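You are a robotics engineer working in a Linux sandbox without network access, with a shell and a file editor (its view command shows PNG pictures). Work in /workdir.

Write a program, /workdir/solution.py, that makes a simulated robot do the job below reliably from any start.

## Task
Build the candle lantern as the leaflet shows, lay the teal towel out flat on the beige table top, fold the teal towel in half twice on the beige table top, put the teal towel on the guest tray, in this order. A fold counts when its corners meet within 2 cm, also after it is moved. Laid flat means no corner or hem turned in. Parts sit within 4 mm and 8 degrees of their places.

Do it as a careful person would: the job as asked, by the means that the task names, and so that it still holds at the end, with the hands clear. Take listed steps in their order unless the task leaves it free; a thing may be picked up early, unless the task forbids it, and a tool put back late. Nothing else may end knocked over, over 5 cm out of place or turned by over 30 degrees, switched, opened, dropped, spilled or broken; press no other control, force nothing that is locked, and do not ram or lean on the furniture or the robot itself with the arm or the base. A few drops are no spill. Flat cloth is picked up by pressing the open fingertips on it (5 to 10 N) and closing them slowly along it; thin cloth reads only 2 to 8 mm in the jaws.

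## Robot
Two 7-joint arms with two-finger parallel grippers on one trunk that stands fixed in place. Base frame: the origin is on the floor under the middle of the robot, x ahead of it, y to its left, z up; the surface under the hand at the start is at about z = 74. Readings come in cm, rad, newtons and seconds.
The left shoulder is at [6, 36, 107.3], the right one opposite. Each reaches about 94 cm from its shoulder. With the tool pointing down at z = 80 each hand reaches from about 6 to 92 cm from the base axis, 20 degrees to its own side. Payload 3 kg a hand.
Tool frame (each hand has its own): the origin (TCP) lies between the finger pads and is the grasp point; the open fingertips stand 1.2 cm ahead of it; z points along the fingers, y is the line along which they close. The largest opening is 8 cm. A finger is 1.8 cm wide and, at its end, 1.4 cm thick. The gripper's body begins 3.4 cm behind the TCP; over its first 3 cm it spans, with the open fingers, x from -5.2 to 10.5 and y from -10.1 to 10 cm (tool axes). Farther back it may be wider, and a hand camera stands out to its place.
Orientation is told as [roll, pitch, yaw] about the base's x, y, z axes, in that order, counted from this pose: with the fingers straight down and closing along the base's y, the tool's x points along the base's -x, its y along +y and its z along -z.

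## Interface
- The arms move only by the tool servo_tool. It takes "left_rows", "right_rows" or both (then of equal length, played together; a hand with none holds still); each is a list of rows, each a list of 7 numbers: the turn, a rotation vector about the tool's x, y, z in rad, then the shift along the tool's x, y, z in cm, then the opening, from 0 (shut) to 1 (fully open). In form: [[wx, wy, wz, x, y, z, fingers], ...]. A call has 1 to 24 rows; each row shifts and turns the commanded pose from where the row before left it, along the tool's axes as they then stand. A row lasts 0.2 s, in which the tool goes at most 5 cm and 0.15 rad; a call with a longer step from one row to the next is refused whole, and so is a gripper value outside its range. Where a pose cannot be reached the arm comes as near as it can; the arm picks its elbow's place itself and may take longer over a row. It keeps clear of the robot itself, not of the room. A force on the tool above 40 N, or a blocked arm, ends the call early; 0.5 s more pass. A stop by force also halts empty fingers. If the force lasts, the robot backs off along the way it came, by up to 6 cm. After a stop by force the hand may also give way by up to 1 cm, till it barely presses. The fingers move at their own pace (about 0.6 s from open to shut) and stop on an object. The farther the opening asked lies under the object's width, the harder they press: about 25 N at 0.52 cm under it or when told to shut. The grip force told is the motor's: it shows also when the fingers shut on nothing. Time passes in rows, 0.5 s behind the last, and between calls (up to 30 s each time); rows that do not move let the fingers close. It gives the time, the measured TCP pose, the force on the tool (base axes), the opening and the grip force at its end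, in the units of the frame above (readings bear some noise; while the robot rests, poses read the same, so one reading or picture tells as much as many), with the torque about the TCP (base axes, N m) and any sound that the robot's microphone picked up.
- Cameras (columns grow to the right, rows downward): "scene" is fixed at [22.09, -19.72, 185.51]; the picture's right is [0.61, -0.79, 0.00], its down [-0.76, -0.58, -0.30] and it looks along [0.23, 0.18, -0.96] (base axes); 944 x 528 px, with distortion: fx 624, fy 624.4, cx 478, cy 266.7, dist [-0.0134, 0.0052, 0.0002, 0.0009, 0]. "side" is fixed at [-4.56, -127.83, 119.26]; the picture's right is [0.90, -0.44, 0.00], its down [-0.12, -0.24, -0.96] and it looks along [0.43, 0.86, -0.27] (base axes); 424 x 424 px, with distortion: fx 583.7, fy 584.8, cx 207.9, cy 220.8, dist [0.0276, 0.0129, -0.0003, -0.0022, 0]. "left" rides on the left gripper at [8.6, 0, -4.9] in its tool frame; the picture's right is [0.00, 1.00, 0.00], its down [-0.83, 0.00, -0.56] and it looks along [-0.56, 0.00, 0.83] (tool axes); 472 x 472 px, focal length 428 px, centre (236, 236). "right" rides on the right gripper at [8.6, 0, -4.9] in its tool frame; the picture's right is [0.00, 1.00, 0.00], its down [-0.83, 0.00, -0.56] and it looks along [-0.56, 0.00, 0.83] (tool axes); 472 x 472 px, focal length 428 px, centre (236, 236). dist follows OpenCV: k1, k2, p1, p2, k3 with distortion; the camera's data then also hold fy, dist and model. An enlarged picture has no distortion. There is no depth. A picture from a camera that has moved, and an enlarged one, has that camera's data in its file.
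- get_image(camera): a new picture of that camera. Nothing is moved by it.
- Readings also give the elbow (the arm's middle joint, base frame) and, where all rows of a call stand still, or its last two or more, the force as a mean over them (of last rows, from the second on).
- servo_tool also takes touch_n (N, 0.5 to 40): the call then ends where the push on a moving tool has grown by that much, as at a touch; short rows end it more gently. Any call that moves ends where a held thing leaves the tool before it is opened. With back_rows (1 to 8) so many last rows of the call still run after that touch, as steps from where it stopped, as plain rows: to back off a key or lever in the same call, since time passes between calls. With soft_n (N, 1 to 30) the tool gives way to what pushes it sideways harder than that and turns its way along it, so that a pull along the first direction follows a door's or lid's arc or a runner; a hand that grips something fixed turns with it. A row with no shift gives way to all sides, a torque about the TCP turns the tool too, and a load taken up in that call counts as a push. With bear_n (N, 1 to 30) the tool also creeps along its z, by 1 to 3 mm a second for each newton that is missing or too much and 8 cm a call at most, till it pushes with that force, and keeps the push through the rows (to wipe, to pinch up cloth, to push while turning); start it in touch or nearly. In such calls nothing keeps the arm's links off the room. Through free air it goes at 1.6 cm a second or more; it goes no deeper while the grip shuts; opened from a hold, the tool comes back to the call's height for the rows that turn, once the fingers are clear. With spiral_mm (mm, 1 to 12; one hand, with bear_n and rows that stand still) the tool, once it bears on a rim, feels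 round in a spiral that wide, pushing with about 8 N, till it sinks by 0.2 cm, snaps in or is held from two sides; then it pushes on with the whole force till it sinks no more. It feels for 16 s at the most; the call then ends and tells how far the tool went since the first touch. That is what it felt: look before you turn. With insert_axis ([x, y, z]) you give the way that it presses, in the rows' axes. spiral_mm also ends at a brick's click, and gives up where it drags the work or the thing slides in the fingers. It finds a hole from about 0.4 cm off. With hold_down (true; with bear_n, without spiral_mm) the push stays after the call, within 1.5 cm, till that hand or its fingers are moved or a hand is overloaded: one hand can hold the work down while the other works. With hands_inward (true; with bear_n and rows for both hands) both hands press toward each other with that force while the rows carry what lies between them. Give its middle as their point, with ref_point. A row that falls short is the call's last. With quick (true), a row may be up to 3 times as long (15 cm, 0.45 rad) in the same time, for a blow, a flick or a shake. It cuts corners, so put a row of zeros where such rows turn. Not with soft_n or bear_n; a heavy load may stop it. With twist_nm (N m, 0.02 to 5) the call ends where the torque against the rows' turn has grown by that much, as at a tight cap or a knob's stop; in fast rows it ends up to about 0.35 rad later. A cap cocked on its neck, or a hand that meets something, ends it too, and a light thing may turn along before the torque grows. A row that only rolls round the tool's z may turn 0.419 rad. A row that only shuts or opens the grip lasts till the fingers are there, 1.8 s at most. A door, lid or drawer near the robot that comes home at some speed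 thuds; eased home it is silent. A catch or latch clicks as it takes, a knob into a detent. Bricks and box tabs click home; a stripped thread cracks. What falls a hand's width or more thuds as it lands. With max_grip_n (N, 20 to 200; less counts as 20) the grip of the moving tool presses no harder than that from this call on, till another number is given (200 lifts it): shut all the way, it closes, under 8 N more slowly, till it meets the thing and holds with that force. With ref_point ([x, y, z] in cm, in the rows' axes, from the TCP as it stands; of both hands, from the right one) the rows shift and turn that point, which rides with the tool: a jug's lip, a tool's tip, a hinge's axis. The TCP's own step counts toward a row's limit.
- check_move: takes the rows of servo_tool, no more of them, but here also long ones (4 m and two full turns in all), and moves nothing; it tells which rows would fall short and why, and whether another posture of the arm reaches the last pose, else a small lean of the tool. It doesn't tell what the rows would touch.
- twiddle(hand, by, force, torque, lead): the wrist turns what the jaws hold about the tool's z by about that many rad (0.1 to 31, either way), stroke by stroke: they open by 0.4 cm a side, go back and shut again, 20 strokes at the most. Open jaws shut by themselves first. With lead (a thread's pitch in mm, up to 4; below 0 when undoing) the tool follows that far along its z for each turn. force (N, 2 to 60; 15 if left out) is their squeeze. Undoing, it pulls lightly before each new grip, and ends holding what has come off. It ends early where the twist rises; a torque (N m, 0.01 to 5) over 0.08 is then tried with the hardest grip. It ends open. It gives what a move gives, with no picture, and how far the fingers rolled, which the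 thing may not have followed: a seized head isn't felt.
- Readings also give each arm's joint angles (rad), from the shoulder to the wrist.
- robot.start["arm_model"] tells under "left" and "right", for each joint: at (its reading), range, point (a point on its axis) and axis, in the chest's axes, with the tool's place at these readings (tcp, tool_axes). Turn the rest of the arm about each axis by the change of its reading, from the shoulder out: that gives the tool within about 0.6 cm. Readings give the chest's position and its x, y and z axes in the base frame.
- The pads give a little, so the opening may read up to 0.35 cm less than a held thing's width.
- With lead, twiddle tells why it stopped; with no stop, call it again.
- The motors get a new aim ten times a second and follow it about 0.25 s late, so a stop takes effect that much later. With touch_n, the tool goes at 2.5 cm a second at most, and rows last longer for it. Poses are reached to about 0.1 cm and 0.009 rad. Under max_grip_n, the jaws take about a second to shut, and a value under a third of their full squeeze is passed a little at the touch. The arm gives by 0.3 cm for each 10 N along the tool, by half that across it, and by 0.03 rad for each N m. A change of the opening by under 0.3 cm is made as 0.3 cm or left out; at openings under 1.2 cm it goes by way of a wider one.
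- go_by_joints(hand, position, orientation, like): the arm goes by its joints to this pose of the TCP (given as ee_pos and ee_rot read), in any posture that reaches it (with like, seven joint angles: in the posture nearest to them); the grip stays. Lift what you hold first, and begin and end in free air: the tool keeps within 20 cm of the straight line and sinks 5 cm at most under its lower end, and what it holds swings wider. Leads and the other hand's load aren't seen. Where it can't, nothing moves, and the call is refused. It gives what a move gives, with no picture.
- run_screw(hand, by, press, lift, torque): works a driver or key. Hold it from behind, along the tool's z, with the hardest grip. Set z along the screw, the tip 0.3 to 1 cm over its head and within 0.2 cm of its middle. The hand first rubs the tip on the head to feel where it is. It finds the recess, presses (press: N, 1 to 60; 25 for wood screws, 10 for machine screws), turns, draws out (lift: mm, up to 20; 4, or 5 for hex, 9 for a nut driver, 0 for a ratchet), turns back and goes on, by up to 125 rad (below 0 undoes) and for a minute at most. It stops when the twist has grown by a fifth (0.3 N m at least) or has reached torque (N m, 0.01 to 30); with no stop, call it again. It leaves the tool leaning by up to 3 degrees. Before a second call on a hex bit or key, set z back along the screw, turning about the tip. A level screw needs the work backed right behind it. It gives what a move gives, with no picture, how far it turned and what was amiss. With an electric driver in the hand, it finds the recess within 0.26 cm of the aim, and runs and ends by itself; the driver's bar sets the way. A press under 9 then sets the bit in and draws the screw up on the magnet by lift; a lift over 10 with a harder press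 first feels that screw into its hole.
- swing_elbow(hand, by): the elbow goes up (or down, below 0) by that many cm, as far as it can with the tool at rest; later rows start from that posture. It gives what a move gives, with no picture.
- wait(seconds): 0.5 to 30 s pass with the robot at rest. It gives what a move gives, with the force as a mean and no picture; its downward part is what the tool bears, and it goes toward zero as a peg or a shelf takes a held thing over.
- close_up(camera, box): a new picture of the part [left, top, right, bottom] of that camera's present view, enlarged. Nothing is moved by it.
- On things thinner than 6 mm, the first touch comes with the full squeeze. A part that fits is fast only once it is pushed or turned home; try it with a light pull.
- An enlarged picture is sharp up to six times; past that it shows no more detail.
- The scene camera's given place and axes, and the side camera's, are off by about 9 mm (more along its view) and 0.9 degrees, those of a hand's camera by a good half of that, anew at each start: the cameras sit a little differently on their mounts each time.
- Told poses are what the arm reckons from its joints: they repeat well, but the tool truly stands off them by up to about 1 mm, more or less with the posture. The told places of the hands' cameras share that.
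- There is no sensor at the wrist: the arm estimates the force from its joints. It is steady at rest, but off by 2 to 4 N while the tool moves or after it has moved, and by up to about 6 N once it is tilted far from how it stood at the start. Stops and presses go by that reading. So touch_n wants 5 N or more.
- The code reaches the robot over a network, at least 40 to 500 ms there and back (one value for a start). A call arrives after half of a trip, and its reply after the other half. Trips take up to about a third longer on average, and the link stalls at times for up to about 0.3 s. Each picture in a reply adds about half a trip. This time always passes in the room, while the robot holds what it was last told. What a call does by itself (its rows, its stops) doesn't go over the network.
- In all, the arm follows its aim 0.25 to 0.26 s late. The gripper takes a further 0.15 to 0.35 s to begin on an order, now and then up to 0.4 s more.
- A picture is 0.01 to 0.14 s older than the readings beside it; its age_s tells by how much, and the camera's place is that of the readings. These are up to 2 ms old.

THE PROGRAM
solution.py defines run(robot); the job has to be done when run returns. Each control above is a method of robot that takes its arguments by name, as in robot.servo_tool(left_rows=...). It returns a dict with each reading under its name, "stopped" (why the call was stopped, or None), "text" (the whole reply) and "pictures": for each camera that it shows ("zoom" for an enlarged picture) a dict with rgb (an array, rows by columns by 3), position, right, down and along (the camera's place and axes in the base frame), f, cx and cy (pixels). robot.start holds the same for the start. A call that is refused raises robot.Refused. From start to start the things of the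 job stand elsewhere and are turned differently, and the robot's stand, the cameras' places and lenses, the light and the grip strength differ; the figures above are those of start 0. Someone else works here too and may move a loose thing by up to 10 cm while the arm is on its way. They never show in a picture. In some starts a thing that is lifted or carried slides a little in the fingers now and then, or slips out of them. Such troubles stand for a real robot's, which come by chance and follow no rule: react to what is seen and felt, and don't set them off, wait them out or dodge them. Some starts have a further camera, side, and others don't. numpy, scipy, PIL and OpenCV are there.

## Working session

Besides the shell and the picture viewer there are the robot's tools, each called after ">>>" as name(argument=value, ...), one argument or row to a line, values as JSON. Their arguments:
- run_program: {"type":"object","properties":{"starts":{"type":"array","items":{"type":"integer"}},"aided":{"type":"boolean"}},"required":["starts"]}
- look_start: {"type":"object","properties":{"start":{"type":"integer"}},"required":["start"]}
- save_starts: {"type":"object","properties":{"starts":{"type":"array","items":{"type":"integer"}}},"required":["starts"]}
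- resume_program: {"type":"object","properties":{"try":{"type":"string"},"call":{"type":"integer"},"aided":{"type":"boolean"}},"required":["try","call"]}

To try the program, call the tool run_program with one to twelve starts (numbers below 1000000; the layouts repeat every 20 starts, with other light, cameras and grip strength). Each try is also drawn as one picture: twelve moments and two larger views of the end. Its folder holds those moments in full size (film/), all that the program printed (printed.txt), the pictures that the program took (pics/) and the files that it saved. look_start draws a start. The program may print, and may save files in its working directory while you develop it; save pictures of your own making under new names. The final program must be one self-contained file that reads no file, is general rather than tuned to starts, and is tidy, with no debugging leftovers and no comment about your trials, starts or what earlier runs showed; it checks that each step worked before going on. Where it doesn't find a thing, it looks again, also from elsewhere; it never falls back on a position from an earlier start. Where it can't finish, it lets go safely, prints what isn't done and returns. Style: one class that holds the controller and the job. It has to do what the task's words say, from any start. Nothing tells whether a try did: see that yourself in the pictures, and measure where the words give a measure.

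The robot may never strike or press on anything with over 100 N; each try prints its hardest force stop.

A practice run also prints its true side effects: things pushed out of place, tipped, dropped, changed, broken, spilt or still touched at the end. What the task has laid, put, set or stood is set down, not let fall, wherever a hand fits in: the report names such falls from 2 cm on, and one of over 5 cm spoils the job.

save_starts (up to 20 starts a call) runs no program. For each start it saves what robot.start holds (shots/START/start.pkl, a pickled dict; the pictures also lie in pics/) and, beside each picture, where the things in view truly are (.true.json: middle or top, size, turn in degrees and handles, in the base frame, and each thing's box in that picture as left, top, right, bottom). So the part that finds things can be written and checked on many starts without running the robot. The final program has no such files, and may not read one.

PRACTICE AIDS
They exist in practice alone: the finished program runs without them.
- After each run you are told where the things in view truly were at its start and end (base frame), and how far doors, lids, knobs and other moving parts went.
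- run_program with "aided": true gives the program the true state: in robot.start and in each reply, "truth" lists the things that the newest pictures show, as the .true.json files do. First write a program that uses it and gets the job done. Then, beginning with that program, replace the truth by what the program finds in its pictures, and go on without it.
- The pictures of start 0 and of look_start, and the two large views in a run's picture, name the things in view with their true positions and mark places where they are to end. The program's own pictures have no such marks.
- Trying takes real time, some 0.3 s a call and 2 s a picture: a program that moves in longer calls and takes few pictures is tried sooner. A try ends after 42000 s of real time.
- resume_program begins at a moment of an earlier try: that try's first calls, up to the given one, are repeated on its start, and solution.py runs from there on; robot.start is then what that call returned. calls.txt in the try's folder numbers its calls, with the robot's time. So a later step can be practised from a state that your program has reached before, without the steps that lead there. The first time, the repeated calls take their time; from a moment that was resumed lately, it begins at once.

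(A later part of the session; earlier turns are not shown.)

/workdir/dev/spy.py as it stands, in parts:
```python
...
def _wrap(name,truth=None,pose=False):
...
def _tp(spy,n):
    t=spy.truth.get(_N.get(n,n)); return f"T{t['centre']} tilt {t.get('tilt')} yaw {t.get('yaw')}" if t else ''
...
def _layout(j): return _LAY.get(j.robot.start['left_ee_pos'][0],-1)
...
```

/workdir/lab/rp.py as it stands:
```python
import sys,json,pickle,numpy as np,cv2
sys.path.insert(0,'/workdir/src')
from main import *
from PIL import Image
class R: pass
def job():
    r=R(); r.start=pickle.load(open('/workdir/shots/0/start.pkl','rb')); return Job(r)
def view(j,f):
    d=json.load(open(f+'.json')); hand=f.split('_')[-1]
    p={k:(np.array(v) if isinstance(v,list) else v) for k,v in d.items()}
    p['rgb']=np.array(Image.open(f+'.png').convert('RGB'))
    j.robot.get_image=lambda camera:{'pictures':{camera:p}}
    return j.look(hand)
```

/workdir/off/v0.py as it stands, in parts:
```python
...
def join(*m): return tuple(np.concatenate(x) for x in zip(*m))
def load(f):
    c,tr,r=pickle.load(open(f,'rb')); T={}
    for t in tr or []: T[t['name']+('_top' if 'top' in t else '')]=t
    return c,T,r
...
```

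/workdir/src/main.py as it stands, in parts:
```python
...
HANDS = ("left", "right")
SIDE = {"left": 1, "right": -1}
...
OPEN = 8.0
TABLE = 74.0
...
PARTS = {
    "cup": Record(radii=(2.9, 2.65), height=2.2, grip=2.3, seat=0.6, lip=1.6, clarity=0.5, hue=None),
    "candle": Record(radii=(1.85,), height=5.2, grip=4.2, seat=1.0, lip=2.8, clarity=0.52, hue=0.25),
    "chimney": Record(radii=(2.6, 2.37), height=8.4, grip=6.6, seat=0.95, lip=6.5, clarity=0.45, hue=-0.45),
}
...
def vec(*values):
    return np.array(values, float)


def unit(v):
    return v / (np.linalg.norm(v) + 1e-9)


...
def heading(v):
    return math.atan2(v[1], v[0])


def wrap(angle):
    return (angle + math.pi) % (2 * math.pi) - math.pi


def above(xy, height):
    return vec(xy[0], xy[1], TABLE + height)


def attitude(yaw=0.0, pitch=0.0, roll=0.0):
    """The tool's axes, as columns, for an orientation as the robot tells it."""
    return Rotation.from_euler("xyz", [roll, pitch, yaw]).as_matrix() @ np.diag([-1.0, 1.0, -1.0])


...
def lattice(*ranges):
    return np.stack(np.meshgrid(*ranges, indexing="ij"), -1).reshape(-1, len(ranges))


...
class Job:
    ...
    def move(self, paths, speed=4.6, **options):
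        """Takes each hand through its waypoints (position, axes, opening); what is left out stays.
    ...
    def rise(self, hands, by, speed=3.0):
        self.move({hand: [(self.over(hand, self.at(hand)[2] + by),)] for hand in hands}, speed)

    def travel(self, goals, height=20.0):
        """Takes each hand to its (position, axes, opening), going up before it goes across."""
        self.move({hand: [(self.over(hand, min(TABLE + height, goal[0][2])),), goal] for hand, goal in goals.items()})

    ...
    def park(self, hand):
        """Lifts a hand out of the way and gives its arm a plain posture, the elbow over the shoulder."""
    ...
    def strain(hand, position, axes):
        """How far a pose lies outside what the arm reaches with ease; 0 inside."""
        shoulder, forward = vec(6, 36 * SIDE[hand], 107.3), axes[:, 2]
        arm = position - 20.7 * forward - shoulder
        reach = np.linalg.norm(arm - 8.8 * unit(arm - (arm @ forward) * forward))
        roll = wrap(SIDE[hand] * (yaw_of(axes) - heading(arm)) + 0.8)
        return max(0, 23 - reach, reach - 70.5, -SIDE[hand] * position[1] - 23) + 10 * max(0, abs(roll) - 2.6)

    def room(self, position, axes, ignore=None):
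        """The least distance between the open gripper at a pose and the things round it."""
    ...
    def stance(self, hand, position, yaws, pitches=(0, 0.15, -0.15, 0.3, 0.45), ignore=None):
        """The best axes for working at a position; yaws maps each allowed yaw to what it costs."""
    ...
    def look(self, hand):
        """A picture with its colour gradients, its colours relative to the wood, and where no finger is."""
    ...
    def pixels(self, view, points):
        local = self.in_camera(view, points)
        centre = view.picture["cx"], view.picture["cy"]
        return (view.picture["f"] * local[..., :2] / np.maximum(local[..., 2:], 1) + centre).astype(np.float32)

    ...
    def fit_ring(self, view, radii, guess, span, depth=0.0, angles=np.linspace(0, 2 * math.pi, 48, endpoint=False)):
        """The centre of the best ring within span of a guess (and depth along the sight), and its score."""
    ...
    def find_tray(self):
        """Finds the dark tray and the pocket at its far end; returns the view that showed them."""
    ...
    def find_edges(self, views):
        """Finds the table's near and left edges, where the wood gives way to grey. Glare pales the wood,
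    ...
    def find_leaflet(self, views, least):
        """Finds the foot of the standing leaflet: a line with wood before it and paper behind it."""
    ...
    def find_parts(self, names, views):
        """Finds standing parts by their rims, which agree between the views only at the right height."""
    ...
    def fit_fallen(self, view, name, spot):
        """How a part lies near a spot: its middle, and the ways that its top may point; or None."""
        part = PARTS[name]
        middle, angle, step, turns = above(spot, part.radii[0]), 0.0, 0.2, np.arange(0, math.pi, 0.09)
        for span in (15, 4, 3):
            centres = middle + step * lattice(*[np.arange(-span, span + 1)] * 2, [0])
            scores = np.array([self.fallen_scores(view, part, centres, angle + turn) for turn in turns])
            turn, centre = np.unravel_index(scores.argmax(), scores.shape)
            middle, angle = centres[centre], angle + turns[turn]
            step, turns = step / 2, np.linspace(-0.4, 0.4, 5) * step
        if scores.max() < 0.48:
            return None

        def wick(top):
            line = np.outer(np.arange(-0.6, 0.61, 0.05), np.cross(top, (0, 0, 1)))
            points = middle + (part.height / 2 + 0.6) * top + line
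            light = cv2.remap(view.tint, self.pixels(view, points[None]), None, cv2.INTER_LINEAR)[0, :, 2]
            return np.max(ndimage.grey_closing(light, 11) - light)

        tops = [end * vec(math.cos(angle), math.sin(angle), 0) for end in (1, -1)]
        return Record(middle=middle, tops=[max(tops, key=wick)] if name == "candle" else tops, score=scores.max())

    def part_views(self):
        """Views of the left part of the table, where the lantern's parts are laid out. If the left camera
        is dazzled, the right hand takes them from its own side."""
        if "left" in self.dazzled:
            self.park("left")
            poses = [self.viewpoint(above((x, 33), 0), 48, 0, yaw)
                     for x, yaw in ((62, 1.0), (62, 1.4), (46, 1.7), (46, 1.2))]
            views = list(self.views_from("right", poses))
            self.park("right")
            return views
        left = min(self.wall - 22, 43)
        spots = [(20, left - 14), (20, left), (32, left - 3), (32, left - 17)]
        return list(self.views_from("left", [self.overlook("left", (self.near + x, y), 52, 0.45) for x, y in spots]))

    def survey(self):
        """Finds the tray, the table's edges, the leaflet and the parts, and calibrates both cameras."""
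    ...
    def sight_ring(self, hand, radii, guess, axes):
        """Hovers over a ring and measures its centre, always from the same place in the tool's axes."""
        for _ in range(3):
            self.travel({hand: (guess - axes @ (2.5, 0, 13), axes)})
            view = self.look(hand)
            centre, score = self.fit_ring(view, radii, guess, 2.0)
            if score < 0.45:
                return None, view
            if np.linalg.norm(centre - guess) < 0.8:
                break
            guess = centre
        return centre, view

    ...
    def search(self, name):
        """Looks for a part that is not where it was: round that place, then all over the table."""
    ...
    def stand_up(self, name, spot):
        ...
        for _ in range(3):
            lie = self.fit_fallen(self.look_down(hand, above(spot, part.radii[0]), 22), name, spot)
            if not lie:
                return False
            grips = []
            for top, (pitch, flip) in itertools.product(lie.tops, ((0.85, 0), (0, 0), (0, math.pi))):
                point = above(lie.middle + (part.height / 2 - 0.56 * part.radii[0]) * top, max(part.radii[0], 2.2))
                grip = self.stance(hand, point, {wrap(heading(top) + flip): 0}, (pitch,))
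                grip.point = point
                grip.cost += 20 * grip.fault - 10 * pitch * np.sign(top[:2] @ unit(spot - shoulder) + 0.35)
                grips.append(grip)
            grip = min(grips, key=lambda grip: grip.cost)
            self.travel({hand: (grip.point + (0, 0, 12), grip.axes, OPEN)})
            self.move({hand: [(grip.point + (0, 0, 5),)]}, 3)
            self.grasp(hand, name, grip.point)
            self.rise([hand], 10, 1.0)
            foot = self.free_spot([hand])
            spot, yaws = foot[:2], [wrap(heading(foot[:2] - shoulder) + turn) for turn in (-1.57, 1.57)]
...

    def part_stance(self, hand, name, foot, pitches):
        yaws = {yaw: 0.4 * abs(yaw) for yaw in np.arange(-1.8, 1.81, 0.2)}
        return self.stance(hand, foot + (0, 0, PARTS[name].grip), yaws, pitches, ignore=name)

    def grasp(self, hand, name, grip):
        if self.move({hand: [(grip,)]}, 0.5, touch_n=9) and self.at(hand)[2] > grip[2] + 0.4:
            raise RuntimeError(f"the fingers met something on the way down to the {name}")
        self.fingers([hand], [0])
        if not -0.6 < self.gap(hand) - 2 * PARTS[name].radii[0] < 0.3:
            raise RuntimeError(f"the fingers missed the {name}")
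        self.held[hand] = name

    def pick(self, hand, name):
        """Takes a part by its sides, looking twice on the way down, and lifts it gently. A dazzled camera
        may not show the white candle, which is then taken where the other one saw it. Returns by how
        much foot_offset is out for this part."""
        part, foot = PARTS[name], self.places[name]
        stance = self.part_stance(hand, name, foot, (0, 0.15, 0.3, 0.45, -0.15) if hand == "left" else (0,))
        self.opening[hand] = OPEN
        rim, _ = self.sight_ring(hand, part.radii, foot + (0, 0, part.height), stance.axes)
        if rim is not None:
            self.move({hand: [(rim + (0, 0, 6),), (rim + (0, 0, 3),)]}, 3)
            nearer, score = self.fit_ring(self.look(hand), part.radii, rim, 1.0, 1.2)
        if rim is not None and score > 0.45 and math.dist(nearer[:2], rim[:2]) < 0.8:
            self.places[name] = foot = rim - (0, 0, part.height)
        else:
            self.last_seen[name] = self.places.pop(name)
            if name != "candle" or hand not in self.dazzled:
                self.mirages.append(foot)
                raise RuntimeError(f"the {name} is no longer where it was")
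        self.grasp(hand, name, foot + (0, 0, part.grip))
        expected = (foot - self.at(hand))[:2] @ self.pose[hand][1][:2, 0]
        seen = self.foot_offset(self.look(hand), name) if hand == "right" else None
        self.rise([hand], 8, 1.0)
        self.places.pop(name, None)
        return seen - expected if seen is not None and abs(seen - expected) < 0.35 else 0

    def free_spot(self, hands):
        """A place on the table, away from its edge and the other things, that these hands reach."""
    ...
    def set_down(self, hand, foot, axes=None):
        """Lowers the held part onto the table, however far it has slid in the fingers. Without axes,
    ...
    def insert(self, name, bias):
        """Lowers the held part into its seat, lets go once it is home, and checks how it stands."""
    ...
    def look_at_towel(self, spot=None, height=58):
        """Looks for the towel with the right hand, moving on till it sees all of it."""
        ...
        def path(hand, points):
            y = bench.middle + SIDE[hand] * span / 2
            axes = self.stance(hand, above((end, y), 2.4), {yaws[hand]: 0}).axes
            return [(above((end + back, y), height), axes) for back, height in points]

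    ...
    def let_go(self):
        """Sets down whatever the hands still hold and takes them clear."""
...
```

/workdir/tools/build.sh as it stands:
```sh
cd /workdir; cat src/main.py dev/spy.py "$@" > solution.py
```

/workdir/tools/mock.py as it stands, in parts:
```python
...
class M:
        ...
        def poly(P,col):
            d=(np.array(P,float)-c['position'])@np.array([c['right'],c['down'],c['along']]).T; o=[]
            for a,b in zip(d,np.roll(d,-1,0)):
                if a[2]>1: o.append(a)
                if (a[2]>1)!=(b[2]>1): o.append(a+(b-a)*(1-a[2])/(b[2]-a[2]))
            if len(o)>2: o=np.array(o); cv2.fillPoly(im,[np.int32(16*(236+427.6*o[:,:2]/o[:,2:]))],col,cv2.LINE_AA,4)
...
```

View /tmp/m.png

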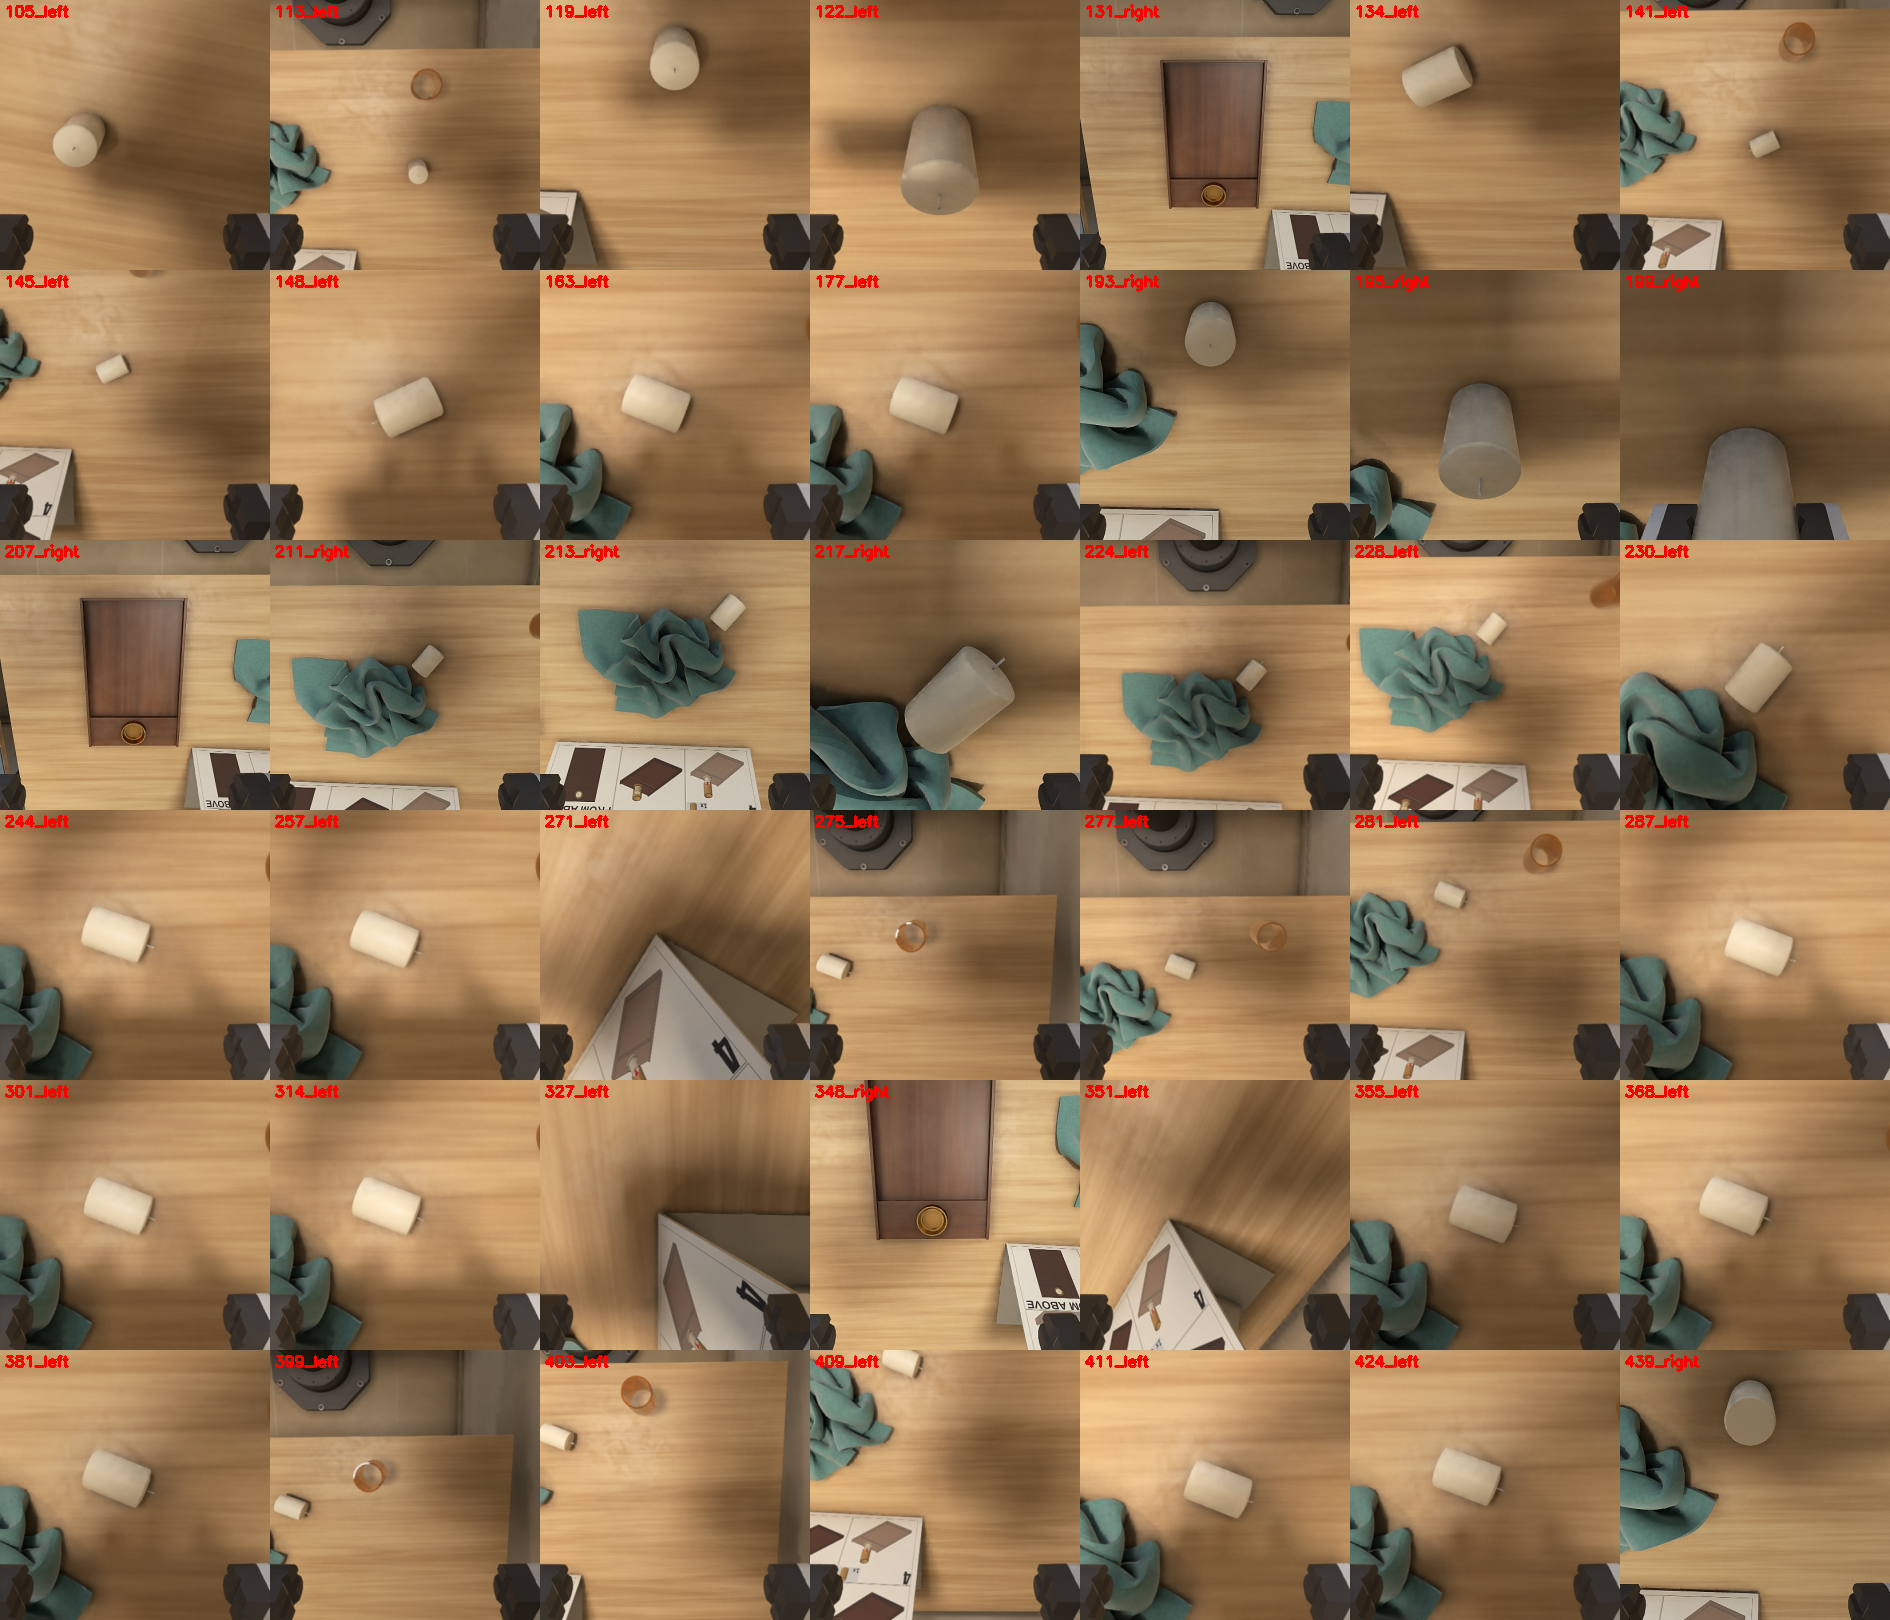

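```bash
cd /workdir; cat > lab/w5.py <<'E'
import sys,glob,os; sys.path.insert(0,'/workdir/lab')
from rp import *
j=job(); D='/workdir/runs/063_start565/pics/'
view(j,D+'004_left')
j.near,j.wall=39.4,60; j.tray=Record(middle=vec(60.4,-38.5),axis=vec(1,0)); j.pocket=vec(73.9,-38.5,75.55); j.leaflet=Record(foot=vec(80,0),back=vec(1,0))
part=PARTS['candle']; ims=[]
for n,sg in ((148,-1),(163,-1),(177,-1),(230,1),(244,1),(257,1),(287,1),(301,1),(314,1),(355,1),(368,1),(381,1),(411,1),(424,1)):
    v=view(j,D+f'{n}_left'); p=v.picture; spot=(p['position']+p['along']*(TABLE+1.85-p['position'][2])/p['along'][2])[:2]
    lie=j.fit_fallen(v,'candle',spot)
    if not lie: print(n,None); continue
    top=lie.tops[0]*np.sign(lie.tops[0][1])*sg
    def strip(t):
        g=lattice(np.arange(0.3,0.95,0.1),np.arange(-0.8,0.81,0.05))
        pts=lie.middle+np.outer(part.height/2+g[:,0],t)+np.outer(g[:,1],np.cross(t,(0,0,1)))
        return cv2.remap(v.tint,j.pixels(v,pts.reshape(7,-1,3)),None,cv2.INTER_LINEAR)
    def f(t):
        s=strip(t); m=s.mean(0); r=m-ndimage.median_filter(m,(13,1),mode='nearest'); 
        r2=s-ndimage.median_filter(s,(1,13,1),mode='nearest')
        return np.linalg.norm(r[6:-6],axis=1).max(), np.linalg.norm(r2,axis=2).mean(0)[6:-6].max(), (r[6:-6,1]-r[6:-6,0]).max()
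    print(n,'old ok' if top@lie.tops[0]>0 else 'old WRONG',lie.middle.round(1),'%.2f'%heading(top),np.round(f(top),3),np.round(f(-top),3))
    ims.append(np.vstack([np.clip(128+600*(s-s.mean((0,1))),0,255) for s in (strip(top),strip(-top))]).astype(np.uint8))
E
python3 lab/w5.py; grep -l "fit_fallen candle" runs/*/log.txt; cat > /tmp/b.py <<'E'
import sys; sys.path.insert(0,'/workdir/lab')
from rp import *
j=job(); D='/workdir/runs/063_start565/pics/'
v=view(j,D+'003_right'); j.views_from=lambda h,p:[v]; j.find_tray(); view(j,D+'004_left')
vs=[view(j,D+f'{n:03d}_left') for n in (7,9,12,14)]; j.find_edges(vs); vs.append(view(j,D+'017_right')); j.find_leaflet(vs,.6); print(j.find_parts(list(PARTS),vs[:4]),j.leaflet,j.near,j.wall,j.tray)
del j.places['cup'],j.places['candle']
for h in np.arange(-2.4,1.7,0.4):
    top=vec(math.cos(h),math.sin(h),0); p=vec(52.6,15,76.2)+1.56*top; s=j.stance('left',p,{h:0},(0.85,))
    print('%.1f'%h,'fault %.2f room %.2f strain %.2f'%(s.fault,j.room(p,s.axes),j.strain('left',p,s.axes)))
E
python3 /tmp/b.py
```

```text
148 old WRONG [64.2 27.1 75.8] -1.14 [0.158 0.161 0.143] [0.001 0.005 0.001]
163 old ok [52.9 15.6 75.8] -1.93 [0.056 0.055 0.076] [0.008 0.008 0.004]
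177 old ok [53.  15.4 75.8] -1.93 [0.044 0.048 0.061] [0.009 0.01  0.007]
230 old ok [52.  10.5 75.8] 2.45 [0.306 0.306 0.19 ] [0.007 0.01  0.008]
244 old ok [52.1 15.6 75.8] 1.24 [0.275 0.278 0.159] [0.005 0.008 0.003]
257 old ok [52.5 15.5 75.8] 1.19 [0.212 0.211 0.162] [0.009 0.009 0.004]
287 old ok [52.2 15.7 75.8] 1.19 [0.173 0.172 0.141] [0.011 0.007 0.003]
301 old ok [52.2 15.8 75.8] 1.21 [0.232 0.23  0.149] [0.009 0.008 0.004]
314 old ok [52.2 15.6 75.8] 1.21 [0.207 0.212 0.146] [0.008 0.008 0.004]
355 old WRONG [52.5 15.6 75.8] 1.21 [0.191 0.188 0.162] [0.011 0.01  0.003]
368 old ok [52.2 15.4 75.8] 1.19 [0.421 0.416 0.228] [0.01  0.009 0.001]
381 old ok [52.4 15.5 75.8] 1.19 [0.3   0.303 0.195] [0.005 0.006 0.004]
411 old WRONG [52.2 15.7 75.8] 1.19 [0.201 0.198 0.153] [0.007 0.007 0.004]
424 old WRONG [52.3 15.6 75.8] 1.21 [0.367 0.367 0.206] [0.007 0.005 0.004]
{'cup': array([52.5, 51.4, 74. ]), 'candle': array([55.2, 34.9, 74. ]), 'chimney': array([45.3, 32.2, 74. ])} namespace(foot=array([80.8, -3.2]), back=array([ 0.99965732, -0.02617695])) 37.999999999999915 60.800000000001944 namespace(middle=array([ 60.69999313, -39.20000458]), length=34.799990844726565, width=22.199996185302734, axis=array([ 1., -0.]))
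-2.4 fault 0.00 room 1.04 strain 0.00
-2.0 fault 0.00 room 1.04 strain 0.00
-1.6 fault 0.00 room 1.04 strain 0.00
-1.2 fault 0.00 room 1.04 strain 0.00
-0.8 fault 0.00 room 1.04 strain 0.00
-0.4 fault 0.00 room 1.04 strain 0.00
-0.0 fault 0.00 room 1.04 strain 0.00
0.4 fault 0.00 room 1.04 strain 0.00
0.8 fault 0.00 room 1.04 strain 0.00
1.2 fault 12.61 room -0.46 strain 0.00
1.6 fault 9.99 room -0.20 strain 0.00
```

```bash
cd /workdir; python3 - <<'E'
s=open('src/main.py').read()
old=s[s.index("        if scores.max() < 0.48:\n            return None\n\n        def wick(top):"):s.index("    def part_views(self):")]
new='''        if scores.max() < 0.48:
            return None
        tops = [end * vec(math.cos(angle), math.sin(angle), 0) for end in (1, -1)]
        if name == "candle":
            tops = [max(tops, key=lambda top: self.wick_score(view, middle + part.height / 2 * top, top))]
        return Record(middle=middle, tops=tops)

    def wick_score(self, view, root, way):
        """How much a thin line that runs from a point along a way differs in colour from what lies beside it."""
        along, aside = lattice(np.linspace(0.3, 0.9, 7), np.arange(-0.8, 0.81, 0.05)).T
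        points = root + np.outer(along, way) + np.outer(aside, unit(np.cross(way, root - view.picture["position"])))
        strip = cv2.remap(view.tint, self.pixels(view, points.reshape(7, -1, 3)), None, cv2.INTER_LINEAR).mean(0)
        return np.linalg.norm(strip - ndimage.median_filter(strip, (13, 1)), axis=1)[6:-6].max()

'''
s=s.replace(old,new)
open('src/main.py','w').write(s)
E
cat > lab/w6.py <<'E'
import sys,glob,os,json; sys.path.insert(0,'/workdir/lab')
from rp import *
from multiprocessing import Pool
part=PARTS['candle']
def one(d):
    fs=sorted(glob.glob(d+'/pics/*_right.png'),key=lambda f:int(os.path.basename(f).split('_')[0])); fs=[f[:-4] for f in fs]
    j=job(); view(j,fs[1]); out=[]
    for f in fs[8:90]:
        p=json.load(open(f+'.json')); z=p['position'][2]
        if abs(p['along'][0]-0.56)>0.15 and abs(p['along'][2]+0.83)>0.02: continue
        for tag,h,ahead,rimz in (('hover',13,2.5,5.2),('near',3,0,5.2),('seated',13,2.5,6.2)):
            if abs(z-4.9-(TABLE+rimz+h))<0.25:
                ax=unit(np.array(p['along'][:2])); g=above(np.array(p['position'][:2])+(8.6-ahead)*ax,rimz)
                v=view(j,f); c,s=j.fit_ring(v,part.radii,g,1.2,1.0)
                if s>0.5: out.append('%s %.3f'%(tag,j.wick_score(v,c,vec(0,0,1))))
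    return d[-12:]+' '+' '.join(out)
if __name__=='__main__':
    with Pool(2) as p: print('\n'.join(p.map(one,[d for r in sys.argv[1:] for d in sorted(glob.glob(f'/workdir/runs/{r}_start*'))])))
E
python3 lab/w6.py 050 056 057 063
```

```text
050_start500 hover 0.128 near 0.168 seated 0.136
050_start502 hover 0.126 near 0.188 seated 0.226
050_start504 hover 0.213 near 0.203 seated 0.280
050_start506 hover 0.206 near 0.203 seated 0.171
050_start508 hover 0.155 near 0.184 seated 0.346
050_start509 hover 0.109 near 0.237 seated 0.191
050_start510 near 0.211 seated 0.167
050_start512 hover 0.139 near 0.188 seated 0.118
050_start513 hover 0.192 near 0.192 seated 0.266
050_start515 
050_start518 hover 0.140 near 0.179 seated 0.184
050_start519 hover 0.187 near 0.231 seated 0.283
056_start515 
056_start521 hover 0.197 seated 0.192
056_start523 hover 0.147 near 0.192 seated 0.229
056_start525 hover 0.195 near 0.309 seated 0.394
056_start527 hover 0.127 near 0.174 seated 0.221
056_start528 hover 0.174 near 0.201 seated 0.190
056_start531 hover 0.180 near 0.164 seated 0.319
056_start532 hover 0.244 near 0.190 seated 0.212
056_start534 hover 0.265 near 0.203 seated 0.216
056_start535 hover 0.181 near 0.169 seated 0.311
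056_start536 hover 0.164 near 0.179 seated 0.284
056_start537 hover 0.145 near 0.151 seated 0.300
057_start515 hover 0.127 near 0.195 seated 0.327
057_start528 hover 0.181 near 0.211 seated 0.268
057_start540 hover 0.123 near 0.184 seated 0.282
057_start542 hover 0.121 near 0.197 seated 0.173
057_start544 hover 0.228 near 0.212 seated 0.336
057_start546 hover 0.280 near 0.215 seated 0.317
057_start548 hover 0.122 near 0.212 seated 0.318
057_start549 hover 0.175 near 0.154 seated 0.164
057_start550 near 0.222 seated 0.115
057_start553 hover 0.260 near 0.190 seated 0.321
057_start558 hover 0.096 near 0.209 seated 0.148
057_start559 hover 0.301 near 0.329 seated 0.148
063_start561 hover 0.114 near 0.265 seated 0.179
063_start563 
063_start564 hover 0.077 near 0.138 seated 0.350
063_start565 hover 0.170 near 0.202 hover 0.006 near 0.004 seated 0.003
063_start567 hover 0.115 hover 0.098 near 0.171 seated 0.224
063_start568 hover 0.129 near 0.218 hover 0.109 near 0.235 seated 0.221
063_start571 hover 0.209 near 0.200 seated 0.172
063_start572 hover 0.162 near 0.196 seated 0.265
063_start574 hover 0.235 near 0.198 seated 0.276
063_start576 hover 0.163 near 0.202 seated 0.302
063_start577 hover 0.211 near 0.189 seated 0.327
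063_start579 hover 0.225 near 0.217 seated 0.272
```

```bash
cd /workdir; python3 - <<'E'
s=open('src/main.py').read()
old=s[s.index("                grip.point = point\n"):s.index("    def part_stance(self")]
new='''                grip.point, grip.flip = point, flip
                grip.cost += 20 * grip.fault - 10 * pitch * np.sign(top[:2] @ unit(spot - shoulder) + 0.35)
                grips.append(grip)
            grip = min(grips, key=lambda grip: grip.cost)
            self.lift_part(hand, name, grip.point, grip.axes)
            foot = self.free_spot([hand])
            spot, outward = foot[:2], heading(foot[:2] - shoulder)
            if grip.pitch:
                ease = {yaw: abs(wrap(yaw - grip.yaw)) for yaw in (outward - 1.57, outward + 1.57)}
                self.set_down(hand, foot, self.stance(hand, foot + (0, 0, part.grip), ease, (-0.62,)).axes)
                self.park(hand)
                return True
            ease = {}
            for way in outward + np.linspace(-1.57, 1.57, 5):
                faults = [self.stance(hand, above(foot, 2.2), {way + off: 0}, (0.85,)).fault for off in (-0.2, 0, 0.2)]
                yaw = wrap(way + grip.flip)
                ease[yaw] = abs(yaw - grip.yaw) + 10 * sum(faults)
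            stance = self.stance(hand, above(foot, 2.2), ease, (0,))
            self.travel({hand: (above(foot, 14), attitude((grip.yaw + stance.yaw) / 2))})
            self.set_down(hand, foot, stance.axes)
            del self.places[name]
        return False

    def lay_over(self, hand, name):
        """Lays a standing part on its side, the reverse of standing it up."""
        grip = self.places.pop(name) + (0, 0, PARTS[name].grip)
        outward = heading(grip[:2] - (6, 36 * SIDE[hand]))
        yaws = dict.fromkeys((outward - 1.57, outward + 1.57), 0)
        stance = self.stance(hand, grip, yaws, (-0.62,))
        self.lift_part(hand, name, grip, stance.axes)
        foot = self.free_spot([hand])
        yaws = {yaw: abs(yaw - stance.yaw) for yaw in stance.yaw + np.linspace(-1.2, 1.2, 7)}
        self.set_down(hand, foot, self.stance(hand, above(foot, 2.2), yaws, (0.85,)).axes)
        self.last_seen[name] = self.places.pop(name)

    def lift_part(self, hand, name, grip, axes):
        self.travel({hand: (grip + (0, 0, 12), axes, OPEN)})
        self.move({hand: [(grip + (0, 0, 5),)]}, 3)
        self.grasp(hand, name, grip)
        self.rise([hand], 10, 1.0)

'''
s=s.replace(old,new)
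old='''            nearer, score = self.fit_ring(self.look(hand), part.radii, rim, 1.0, 1.2)
        if rim is not None and score > 0.45 and math.dist(nearer[:2], rim[:2]) < 0.8:
            self.places[name] = foot = rim - (0, 0, part.height)
'''
new='''            view = self.look(hand)
            nearer, score = self.fit_ring(view, part.radii, rim, 1.0, 1.2)
        if rim is not None and score > 0.45 and math.dist(nearer[:2], rim[:2]) < 0.8:
            self.places[name] = foot = rim - (0, 0, part.height)
            if name == "candle" and hand not in self.dazzled and self.wick_score(view, nearer, vec(0, 0, 1)) < 0.02:
                self.lay_over(hand, name)
                raise RuntimeError("the candle stood wick down")
'''
assert old in s; s=s.replace(old,new)
open('src/main.py','w').write(s)
E
sed -e 's/_right.png/_left.png/; s/fs\[8:90\]/fs[5:90]/' lab/w6.py | sed -e "s/if abs(p\['along'\]\[0\]-0.56)>0.15 and abs(p\['along'\]\[2\]+0.83)>0.02: continue/R=np.array([p['right'],p['down'],p['along']]); tx=np.array([0,-.828,-.561])@R; tz=np.array([0,-.561,.828])@R; tcp=p['position']-8.6*tx+4.9*tz/" -e "s/if abs(z-4.9-(TABLE+rimz+h))<0.25:/if tag=='near' and abs(tcp[2]-(TABLE+rimz+h))<0.25:/" -e "s/ax=unit(np.array(p\['along'\]\[:2\])); g=.*/g=above(tcp,rimz)/" > lab/w7.py; python3 lab/w7.py 050 056 057 063 | awk '{printf "%s ", $3" "$5}'; echo; cat tools/mock.py | head -40; python3 - <<'E'
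import json
t=json.load(open('/workdir/shots/5/pics/000_scene.true.json')); print([x for x in (t if isinstance(t,list) else t['things']) if 'candle' in x['name']])
E
```

```text
  0.348  0.247  0.160  0.321  0.205    0.267  0.132    0.178  0.081    0.164  0.232  0.436    0.142  0.258  0.164  0.345  0.218  0.112  0.236    0.266    0.441  0.125  0.113  0.187  0.201    0.151  0.198  0.066  0.178    0.135  0.092  0.244  0.203 0.245 0.244  0.209  0.291  0.285  0.097  0.090  
# crude kinematic stand-in with a painter's renderer, to catch crashes before a real run
import pickle,json,glob,sys,runpy,os,numpy as np,cv2,math
from scipy.spatial.transform import Rotation as Rot
R0=np.diag([-1.,1.,-1.]); A=lambda *a:np.array(a,float)
class Refused(Exception): pass
PP={'brass candle cup':(2.9,2.2,(150,100,20)),'votive candle':(1.85,5.2,(215,205,180)),'amber glass chimney':(2.6,8.4,(170,90,30))}
class M:
    Refused=Refused
    def __init__(s,i):
        s.start=pickle.load(open(f'/workdir/shots/{i}/start.pkl','rb')); s.r={k:v for k,v in s.start.items() if k!='pictures'}
        T={t['name']+('_top' if 'top' in t else ''):t for f in glob.glob(f'/workdir/shots/{i}/pics/*.true.json') for t in json.load(open(f))['things']}
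        s.cx,s.cy=T['beige table top_top']['top'][:2]; s.leaf=T['leaflet']; s.p={n:A(*T[n]['centre'][:2],74) for n in PP}; s.h={}; s.cloth=set()
        c=A(*T['teal towel']['centre'][:2]); s.tw=c+A((-9,-9),(-3,0),(-11,10),(0,6),(9,10),(8,-10)); s.stage=int(sys.argv[2]) if len(sys.argv)>2 else 0
        s.fail=set(map(int,sys.argv[3:])); s.ng=0
    def pose(s,h): return np.array(s.r[h+'_ee_pos']),Rot.from_euler('xyz',s.r[h+'_ee_rot']).as_matrix()@R0
    def servo_tool(s,**k):
        rel=None; s.r['stopped']=None
        for h in('left','right'):
            p,R=s.pose(h); rows=k.get(h+'_rows') or []; assert len(rows)<=24; json.dumps(k)
            for w in rows:
                q=3 if k.get("quick") else 1; assert np.linalg.norm(w[:3])<=0.15*q and np.linalg.norm(w[3:6])<=5*q and 0<=w[6]<=1,w
                p=p+R@w[3:6]; R=R@Rot.from_rotvec(w[:3]).as_matrix(); g=w[6]*8
                if h in s.h:
                    n,o=s.h[h]; fl=74+(0 if p[1]>s.cy-22 else {2.9:.6,1.85:1,2.6:.95}[PP[n][0]]); p[2]=max(p[2],fl-o[2]); s.p[n]=p+o
                    if g>2*PP[n][0]: del s.h[h]
                    else: g=2*PP[n][0]
                elif h in s.cloth:
                    if g>2: s.cloth.discard(h); rel=p
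                    else: g=1.6
                elif g==0 and s.r[h+'_finger_gap']>0:
                    s.ng+=1; n=min(PP,key=lambda n:np.linalg.norm(s.p[n][:2]-p[:2]))
                    if s.ng in s.fail: pass
                    elif np.linalg.norm(s.p[n][:2]-p[:2])<1 and 'bear_n' not in k: s.h[h]=(n,s.p[n]-p); g=2*PP[n][0]
                    elif p[2]<79: s.cloth.add(h); g=1.6
                s.r[h+'_finger_gap']=round(g,2)
            s.r[h+'_ee_pos']=[round(float(x),2) for x in p]; s.r[h+'_ee_rot']=list(Rot.from_matrix(R@R0).as_euler('xyz'))
        if rel is not None and not s.cloth:
            s.stage+=1; x=rel[0]; y=(s.r['left_ee_pos'][1]+s.r['right_ee_pos'][1])/2; B=lambda x,y,a,b:A((x,y),(x+a,y),(x+a,y+b),(x,y+b))
            s.tw=[0,A((x,y-26.7),(x+24.6,y-10.4),(x+17.7,y),(x+24.6,y+10.4),(x,y+26.7)),B(x-4,y-22.3,29.5,44.6),B(x-3.2,y,29.5,22.5),B(x-4,y-11.2,15.5,22.5),B(x-11,rel[1]-5,22.5,15)][min(s.stage,5)]
        s.r['t']+=0.5+0.2*len(k.get('left_rows') or k.get('right_rows')); return dict(s.r)
[{'name': 'brass candle cup', 'centre': [53.2, 52.3, 75.1], 'size': [5.8, 5.8, 2.2], 'yaw': 73.0, 'tilt': 0, 'foot_top_z': [74.0, 76.2], 'box': [341, 372, 366, 397]}, {'name': 'votive candle', 'centre': [55.9, 35.4, 76.7], 'size': [3.7, 3.7, 5.4], 'yaw': -8.0, 'tilt': 0, 'foot_top_z': [74.0, 79.4], 'box': [375, 311, 394, 328]}]
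```

```bash
cd /workdir; cat > dev/c1.py <<'E'
_CAP=750
for _n in('fallen_spots',): _wrap(_n)
_wrap('wick_score')
_wrap('fit_fallen',lambda j,s,v,n,*a:_tp(s,n)); _wrap('stand_up',lambda j,s,n,*a:_tp(s,n),True); _wrap('lay_over',lambda j,s,h,n:_tp(s,n),True); _wrap('grasp',lambda j,s,h,n,*a:_tp(s,n)+str(j.state[h+'_ee_rot']),True)
_S=Record(first=set(PARTS),invert=True)
_pk=Job.pick
def _pick(j,hand,name):
    if name in _S.first:
        _S.first.discard(name)
        rim,_=j.sight_ring(hand,PARTS[name].radii,j.places[name]+(0,0,PARTS[name].height),attitude())
        if rim is None: _S.first.add(name); del j.places[name]; raise RuntimeError('moved')
        j.places[name]=above(rim,0); j.lay_over(hand,name); raise RuntimeError('laid over on purpose')
    return _pk(j,hand,name)
Job.pick=_pick
_ffl=Job.fit_fallen
def _fit(j,v,name,spot):
    r=_ffl(j,v,name,spot)
    if r and name=='candle' and _S.invert: r.tops=[-r.tops[0]]
    return r
Job.fit_fallen=_fit
_su=Job.stand_up
def _stand(j,name,spot):
    r=_su(j,name,spot)
    if r and name=='candle': _S.invert=False
    return r
Job.stand_up=_stand
def _job(j):
    j.survey(); j.clutter=j.look_at_towel().points[::20]
    for name in (['chimney'] if _layout(j) in (2,13) else ['candle']):
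        for _ in range(6):
            try:
                if name not in j.places: j.search(name)
                if j.strain("right", j.places[name] + (3, 3, 20), attitude()) > 0:
                    j.park("right"); j.pick("left", name); j.set_down("left", j.free_spot(HANDS))
                j.park("left"); j.pick("right", name); j.set_down('right',j.free_spot(HANDS)); j.park('right'); print('FINISHED',name); break
            except RuntimeError as t:
                print('Setback',t); j.let_go(); j.park('left'); j.find_tray()
E
sed -n 40,90p tools/mock.py; sh tools/build.sh dev/c1.py; cd /workdir; timeout 250 python3 tools/mock.py 5 | tail -5; ls /tmp/mock* 2>/dev/null | head -3
```

```text
        s.r['t']+=0.5+0.2*len(k.get('left_rows') or k.get('right_rows')); return dict(s.r)
    def swing_elbow(s,**k): return dict(s.r)
    def wait(s,seconds): return dict(s.r)
    def go_by_joints(s,hand,position,orientation,like=None):
        s.r[hand+"_ee_pos"]=list(position); s.r[hand+"_ee_rot"]=list(orientation); return dict(s.r)
    def get_image(s,camera):
        c=dict(s.start['pictures'][camera])
        if camera not in('left','right'): return {'pictures':{camera:c}}
        p,R=s.pose(camera); c.update(position=p+R@[8.6,0,-4.9],right=R@[0,1,0],down=R@[-.828,0,-.561],along=R@[-.561,0,.828]); im=np.full((472,472,3),(110,100,85),np.uint8)
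        def poly(P,col):
            d=(np.array(P,float)-c['position'])@np.array([c['right'],c['down'],c['along']]).T; o=[]
            for a,b in zip(d,np.roll(d,-1,0)):
                if a[2]>1: o.append(a)
                if (a[2]>1)!=(b[2]>1): o.append(a+(b-a)*(1-a[2])/(b[2]-a[2]))
            if len(o)>2: o=np.array(o); cv2.fillPoly(im,[np.int32(16*(236+427.6*o[:,:2]/o[:,2:]))],col,cv2.LINE_AA,4)
        box=lambda x,y,a,b,z:[(x-a,y-b,z),(x+a,y-b,z),(x+a,y+b,z),(x-a,y+b,z)]; an=np.linspace(0,6.283,48); disc=lambda q,r:q+np.c_[r*np.cos(an),r*np.sin(an),0*an]
        poly(box(s.cx,s.cy,35,65,74),(195,160,112)); a=math.radians(s.leaf['yaw']+90); n=A(math.cos(a),math.sin(a),0); t=A(-n[1],n[0],0); F=A(*s.leaf['centre'][:2],74)-9.65*n; U=14*n+A(0,0,26.5)
        poly([F-21*t,F+21*t,F+21*t+U,F-21*t+U],(200,195,180)); poly(box(s.cx-13,s.cy-34.5,17.5,11,76.2),(95,64,47)); poly(disc(A(s.cx+.5,s.cy-34.5,75.55),2.975),(60,40,30))
        poly(np.c_[s.tw,np.full(len(s.tw),74.4)],(100,130,115))
        if s.stage==1: poly(np.c_[[s.tw[0],s.tw[0]+(.3,0),s.tw[3]+(-.3,-1),s.tw[3]+(-.6,-1)],np.full(4,74.8)],(70,95,85))
        for n,(r,H,col) in PP.items():
            for z in np.linspace(0,H,25): poly(disc(s.p[n]+[0,0,z],r),tuple(int(v*.7) for v in col))
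            poly(disc(s.p[n]+[0,0,H],r),col)
            if r>2: poly(disc(s.p[n]+[0,0,H],r-.24),tuple(int(v*.6) for v in col))
        c['rgb']=im; return {**({'truth':[{'name':'teal towel','own_corners':[[67.6,22.5,74.3],[38.3,22.3,74.3],[38.6,-22.3,74.3],[68.1,-22,74.3]]}]} if os.environ.get('TRUTH') else {}),'pictures':{camera:c},'stopped':None,'text':''}
os.makedirs('/tmp/mock',exist_ok=True); os.chdir('/tmp/mock'); os.system('rm -f p*.pkl')
runpy.run_path(os.environ.get('SOL','/workdir/solution.py'))['run'](M(int(sys.argv[1])))
arm.txt
f1l.pkl
f1l.png
```

```bash
cd /workdir; tail -32 /tmp/mock/log.txt | cut -c1-220; python3 - <<'E'
s=open('tools/mock.py').read()
s=s.replace("            if r>2: poly(","            if r<2:\n                for z in np.linspace(0,1,12): poly(disc(s.p[n]+[0,0,H+z],.07),(60,55,50))\n            if r>2: poly(")
open('tools/mock.py','w').write(s)
E
```

```text
171s #118   free_spot  -> [61.40 15.50 74.00] 
184s #123   set_down left -> None  | L[61.4 15.5 90.2] g8.0 f[0 0 0]
184s #123  lay_over left candle -> None  | L[61.4 15.5 90.2] g8.0 f[0 0 0]
184s #123 pick left candle -> RAISED the candle stood wick down  | L[61.4 15.5 90.2] g8.0 f[0 0 0]
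Setback the candle stood wick down
187s #124 let_go  -> None 
189s #126 find_tray  -> v38 (middle=[60.40 -38.50] length=35.00 width=22.00 axis=[1.00 -0.00])
195s #133  find_parts  -> {can:[61.00 15.10 74.00]} 
195s #133 search candle -> None 
196s #135  sight_ring left -> ([61.40 15.50 79.20] v42) 
198s #137  wick_score v43 -> 0.00 
206s #141   grasp left candle -> None [np.float64(2.220446049250313e-16), np.float64(-0.6199999999999999), np.float64(1.2155883272844341)] | L[61.4 15.5 78.2] g3.7 f[0 0 0]
208s #142   free_spot  -> [61.40 15.50 74.00] 
222s #147   set_down left -> None  | L[61.4 15.5 90.2] g8.0 f[0 0 0]
222s #147  lay_over left candle -> None  | L[61.4 15.5 90.2] g8.0 f[0 0 0]
222s #147 pick left candle -> RAISED the candle stood wick down  | L[61.4 15.5 90.2] g8.0 f[0 0 0]
Setback the candle stood wick down
225s #148 let_go  -> None 
226s #150 find_tray  -> v44 (middle=[60.40 -38.50] length=35.00 width=22.00 axis=[1.00 -0.00])
232s #157  find_parts  -> {can:[61.00 15.10 74.00]} 
232s #157 search candle -> None 
234s #159  sight_ring left -> ([61.40 15.50 79.20] v48) 
235s #161  wick_score v49 -> 0.00 
243s #165   grasp left candle -> None [np.float64(2.220446049250313e-16), np.float64(-0.6199999999999999), np.float64(1.2155883272844341)] | L[61.4 15.5 78.2] g3.7 f[0 0 0]
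246s #166   free_spot  -> [61.40 15.50 74.00] 
259s #171   set_down left -> None  | L[61.4 15.5 90.2] g8.0 f[0 0 0]
259s #171  lay_over left candle -> None  | L[61.4 15.5 90.2] g8.0 f[0 0 0]
259s #171 pick left candle -> RAISED the candle stood wick down  | L[61.4 15.5 90.2] g8.0 f[0 0 0]
Setback the candle stood wick down
262s #172 let_go  -> None 
264s #174 find_tray  -> v50 (middle=[60.40 -38.50] length=35.00 width=22.00 axis=[1.00 -0.00])
END 263.5999999999999 real 5
```

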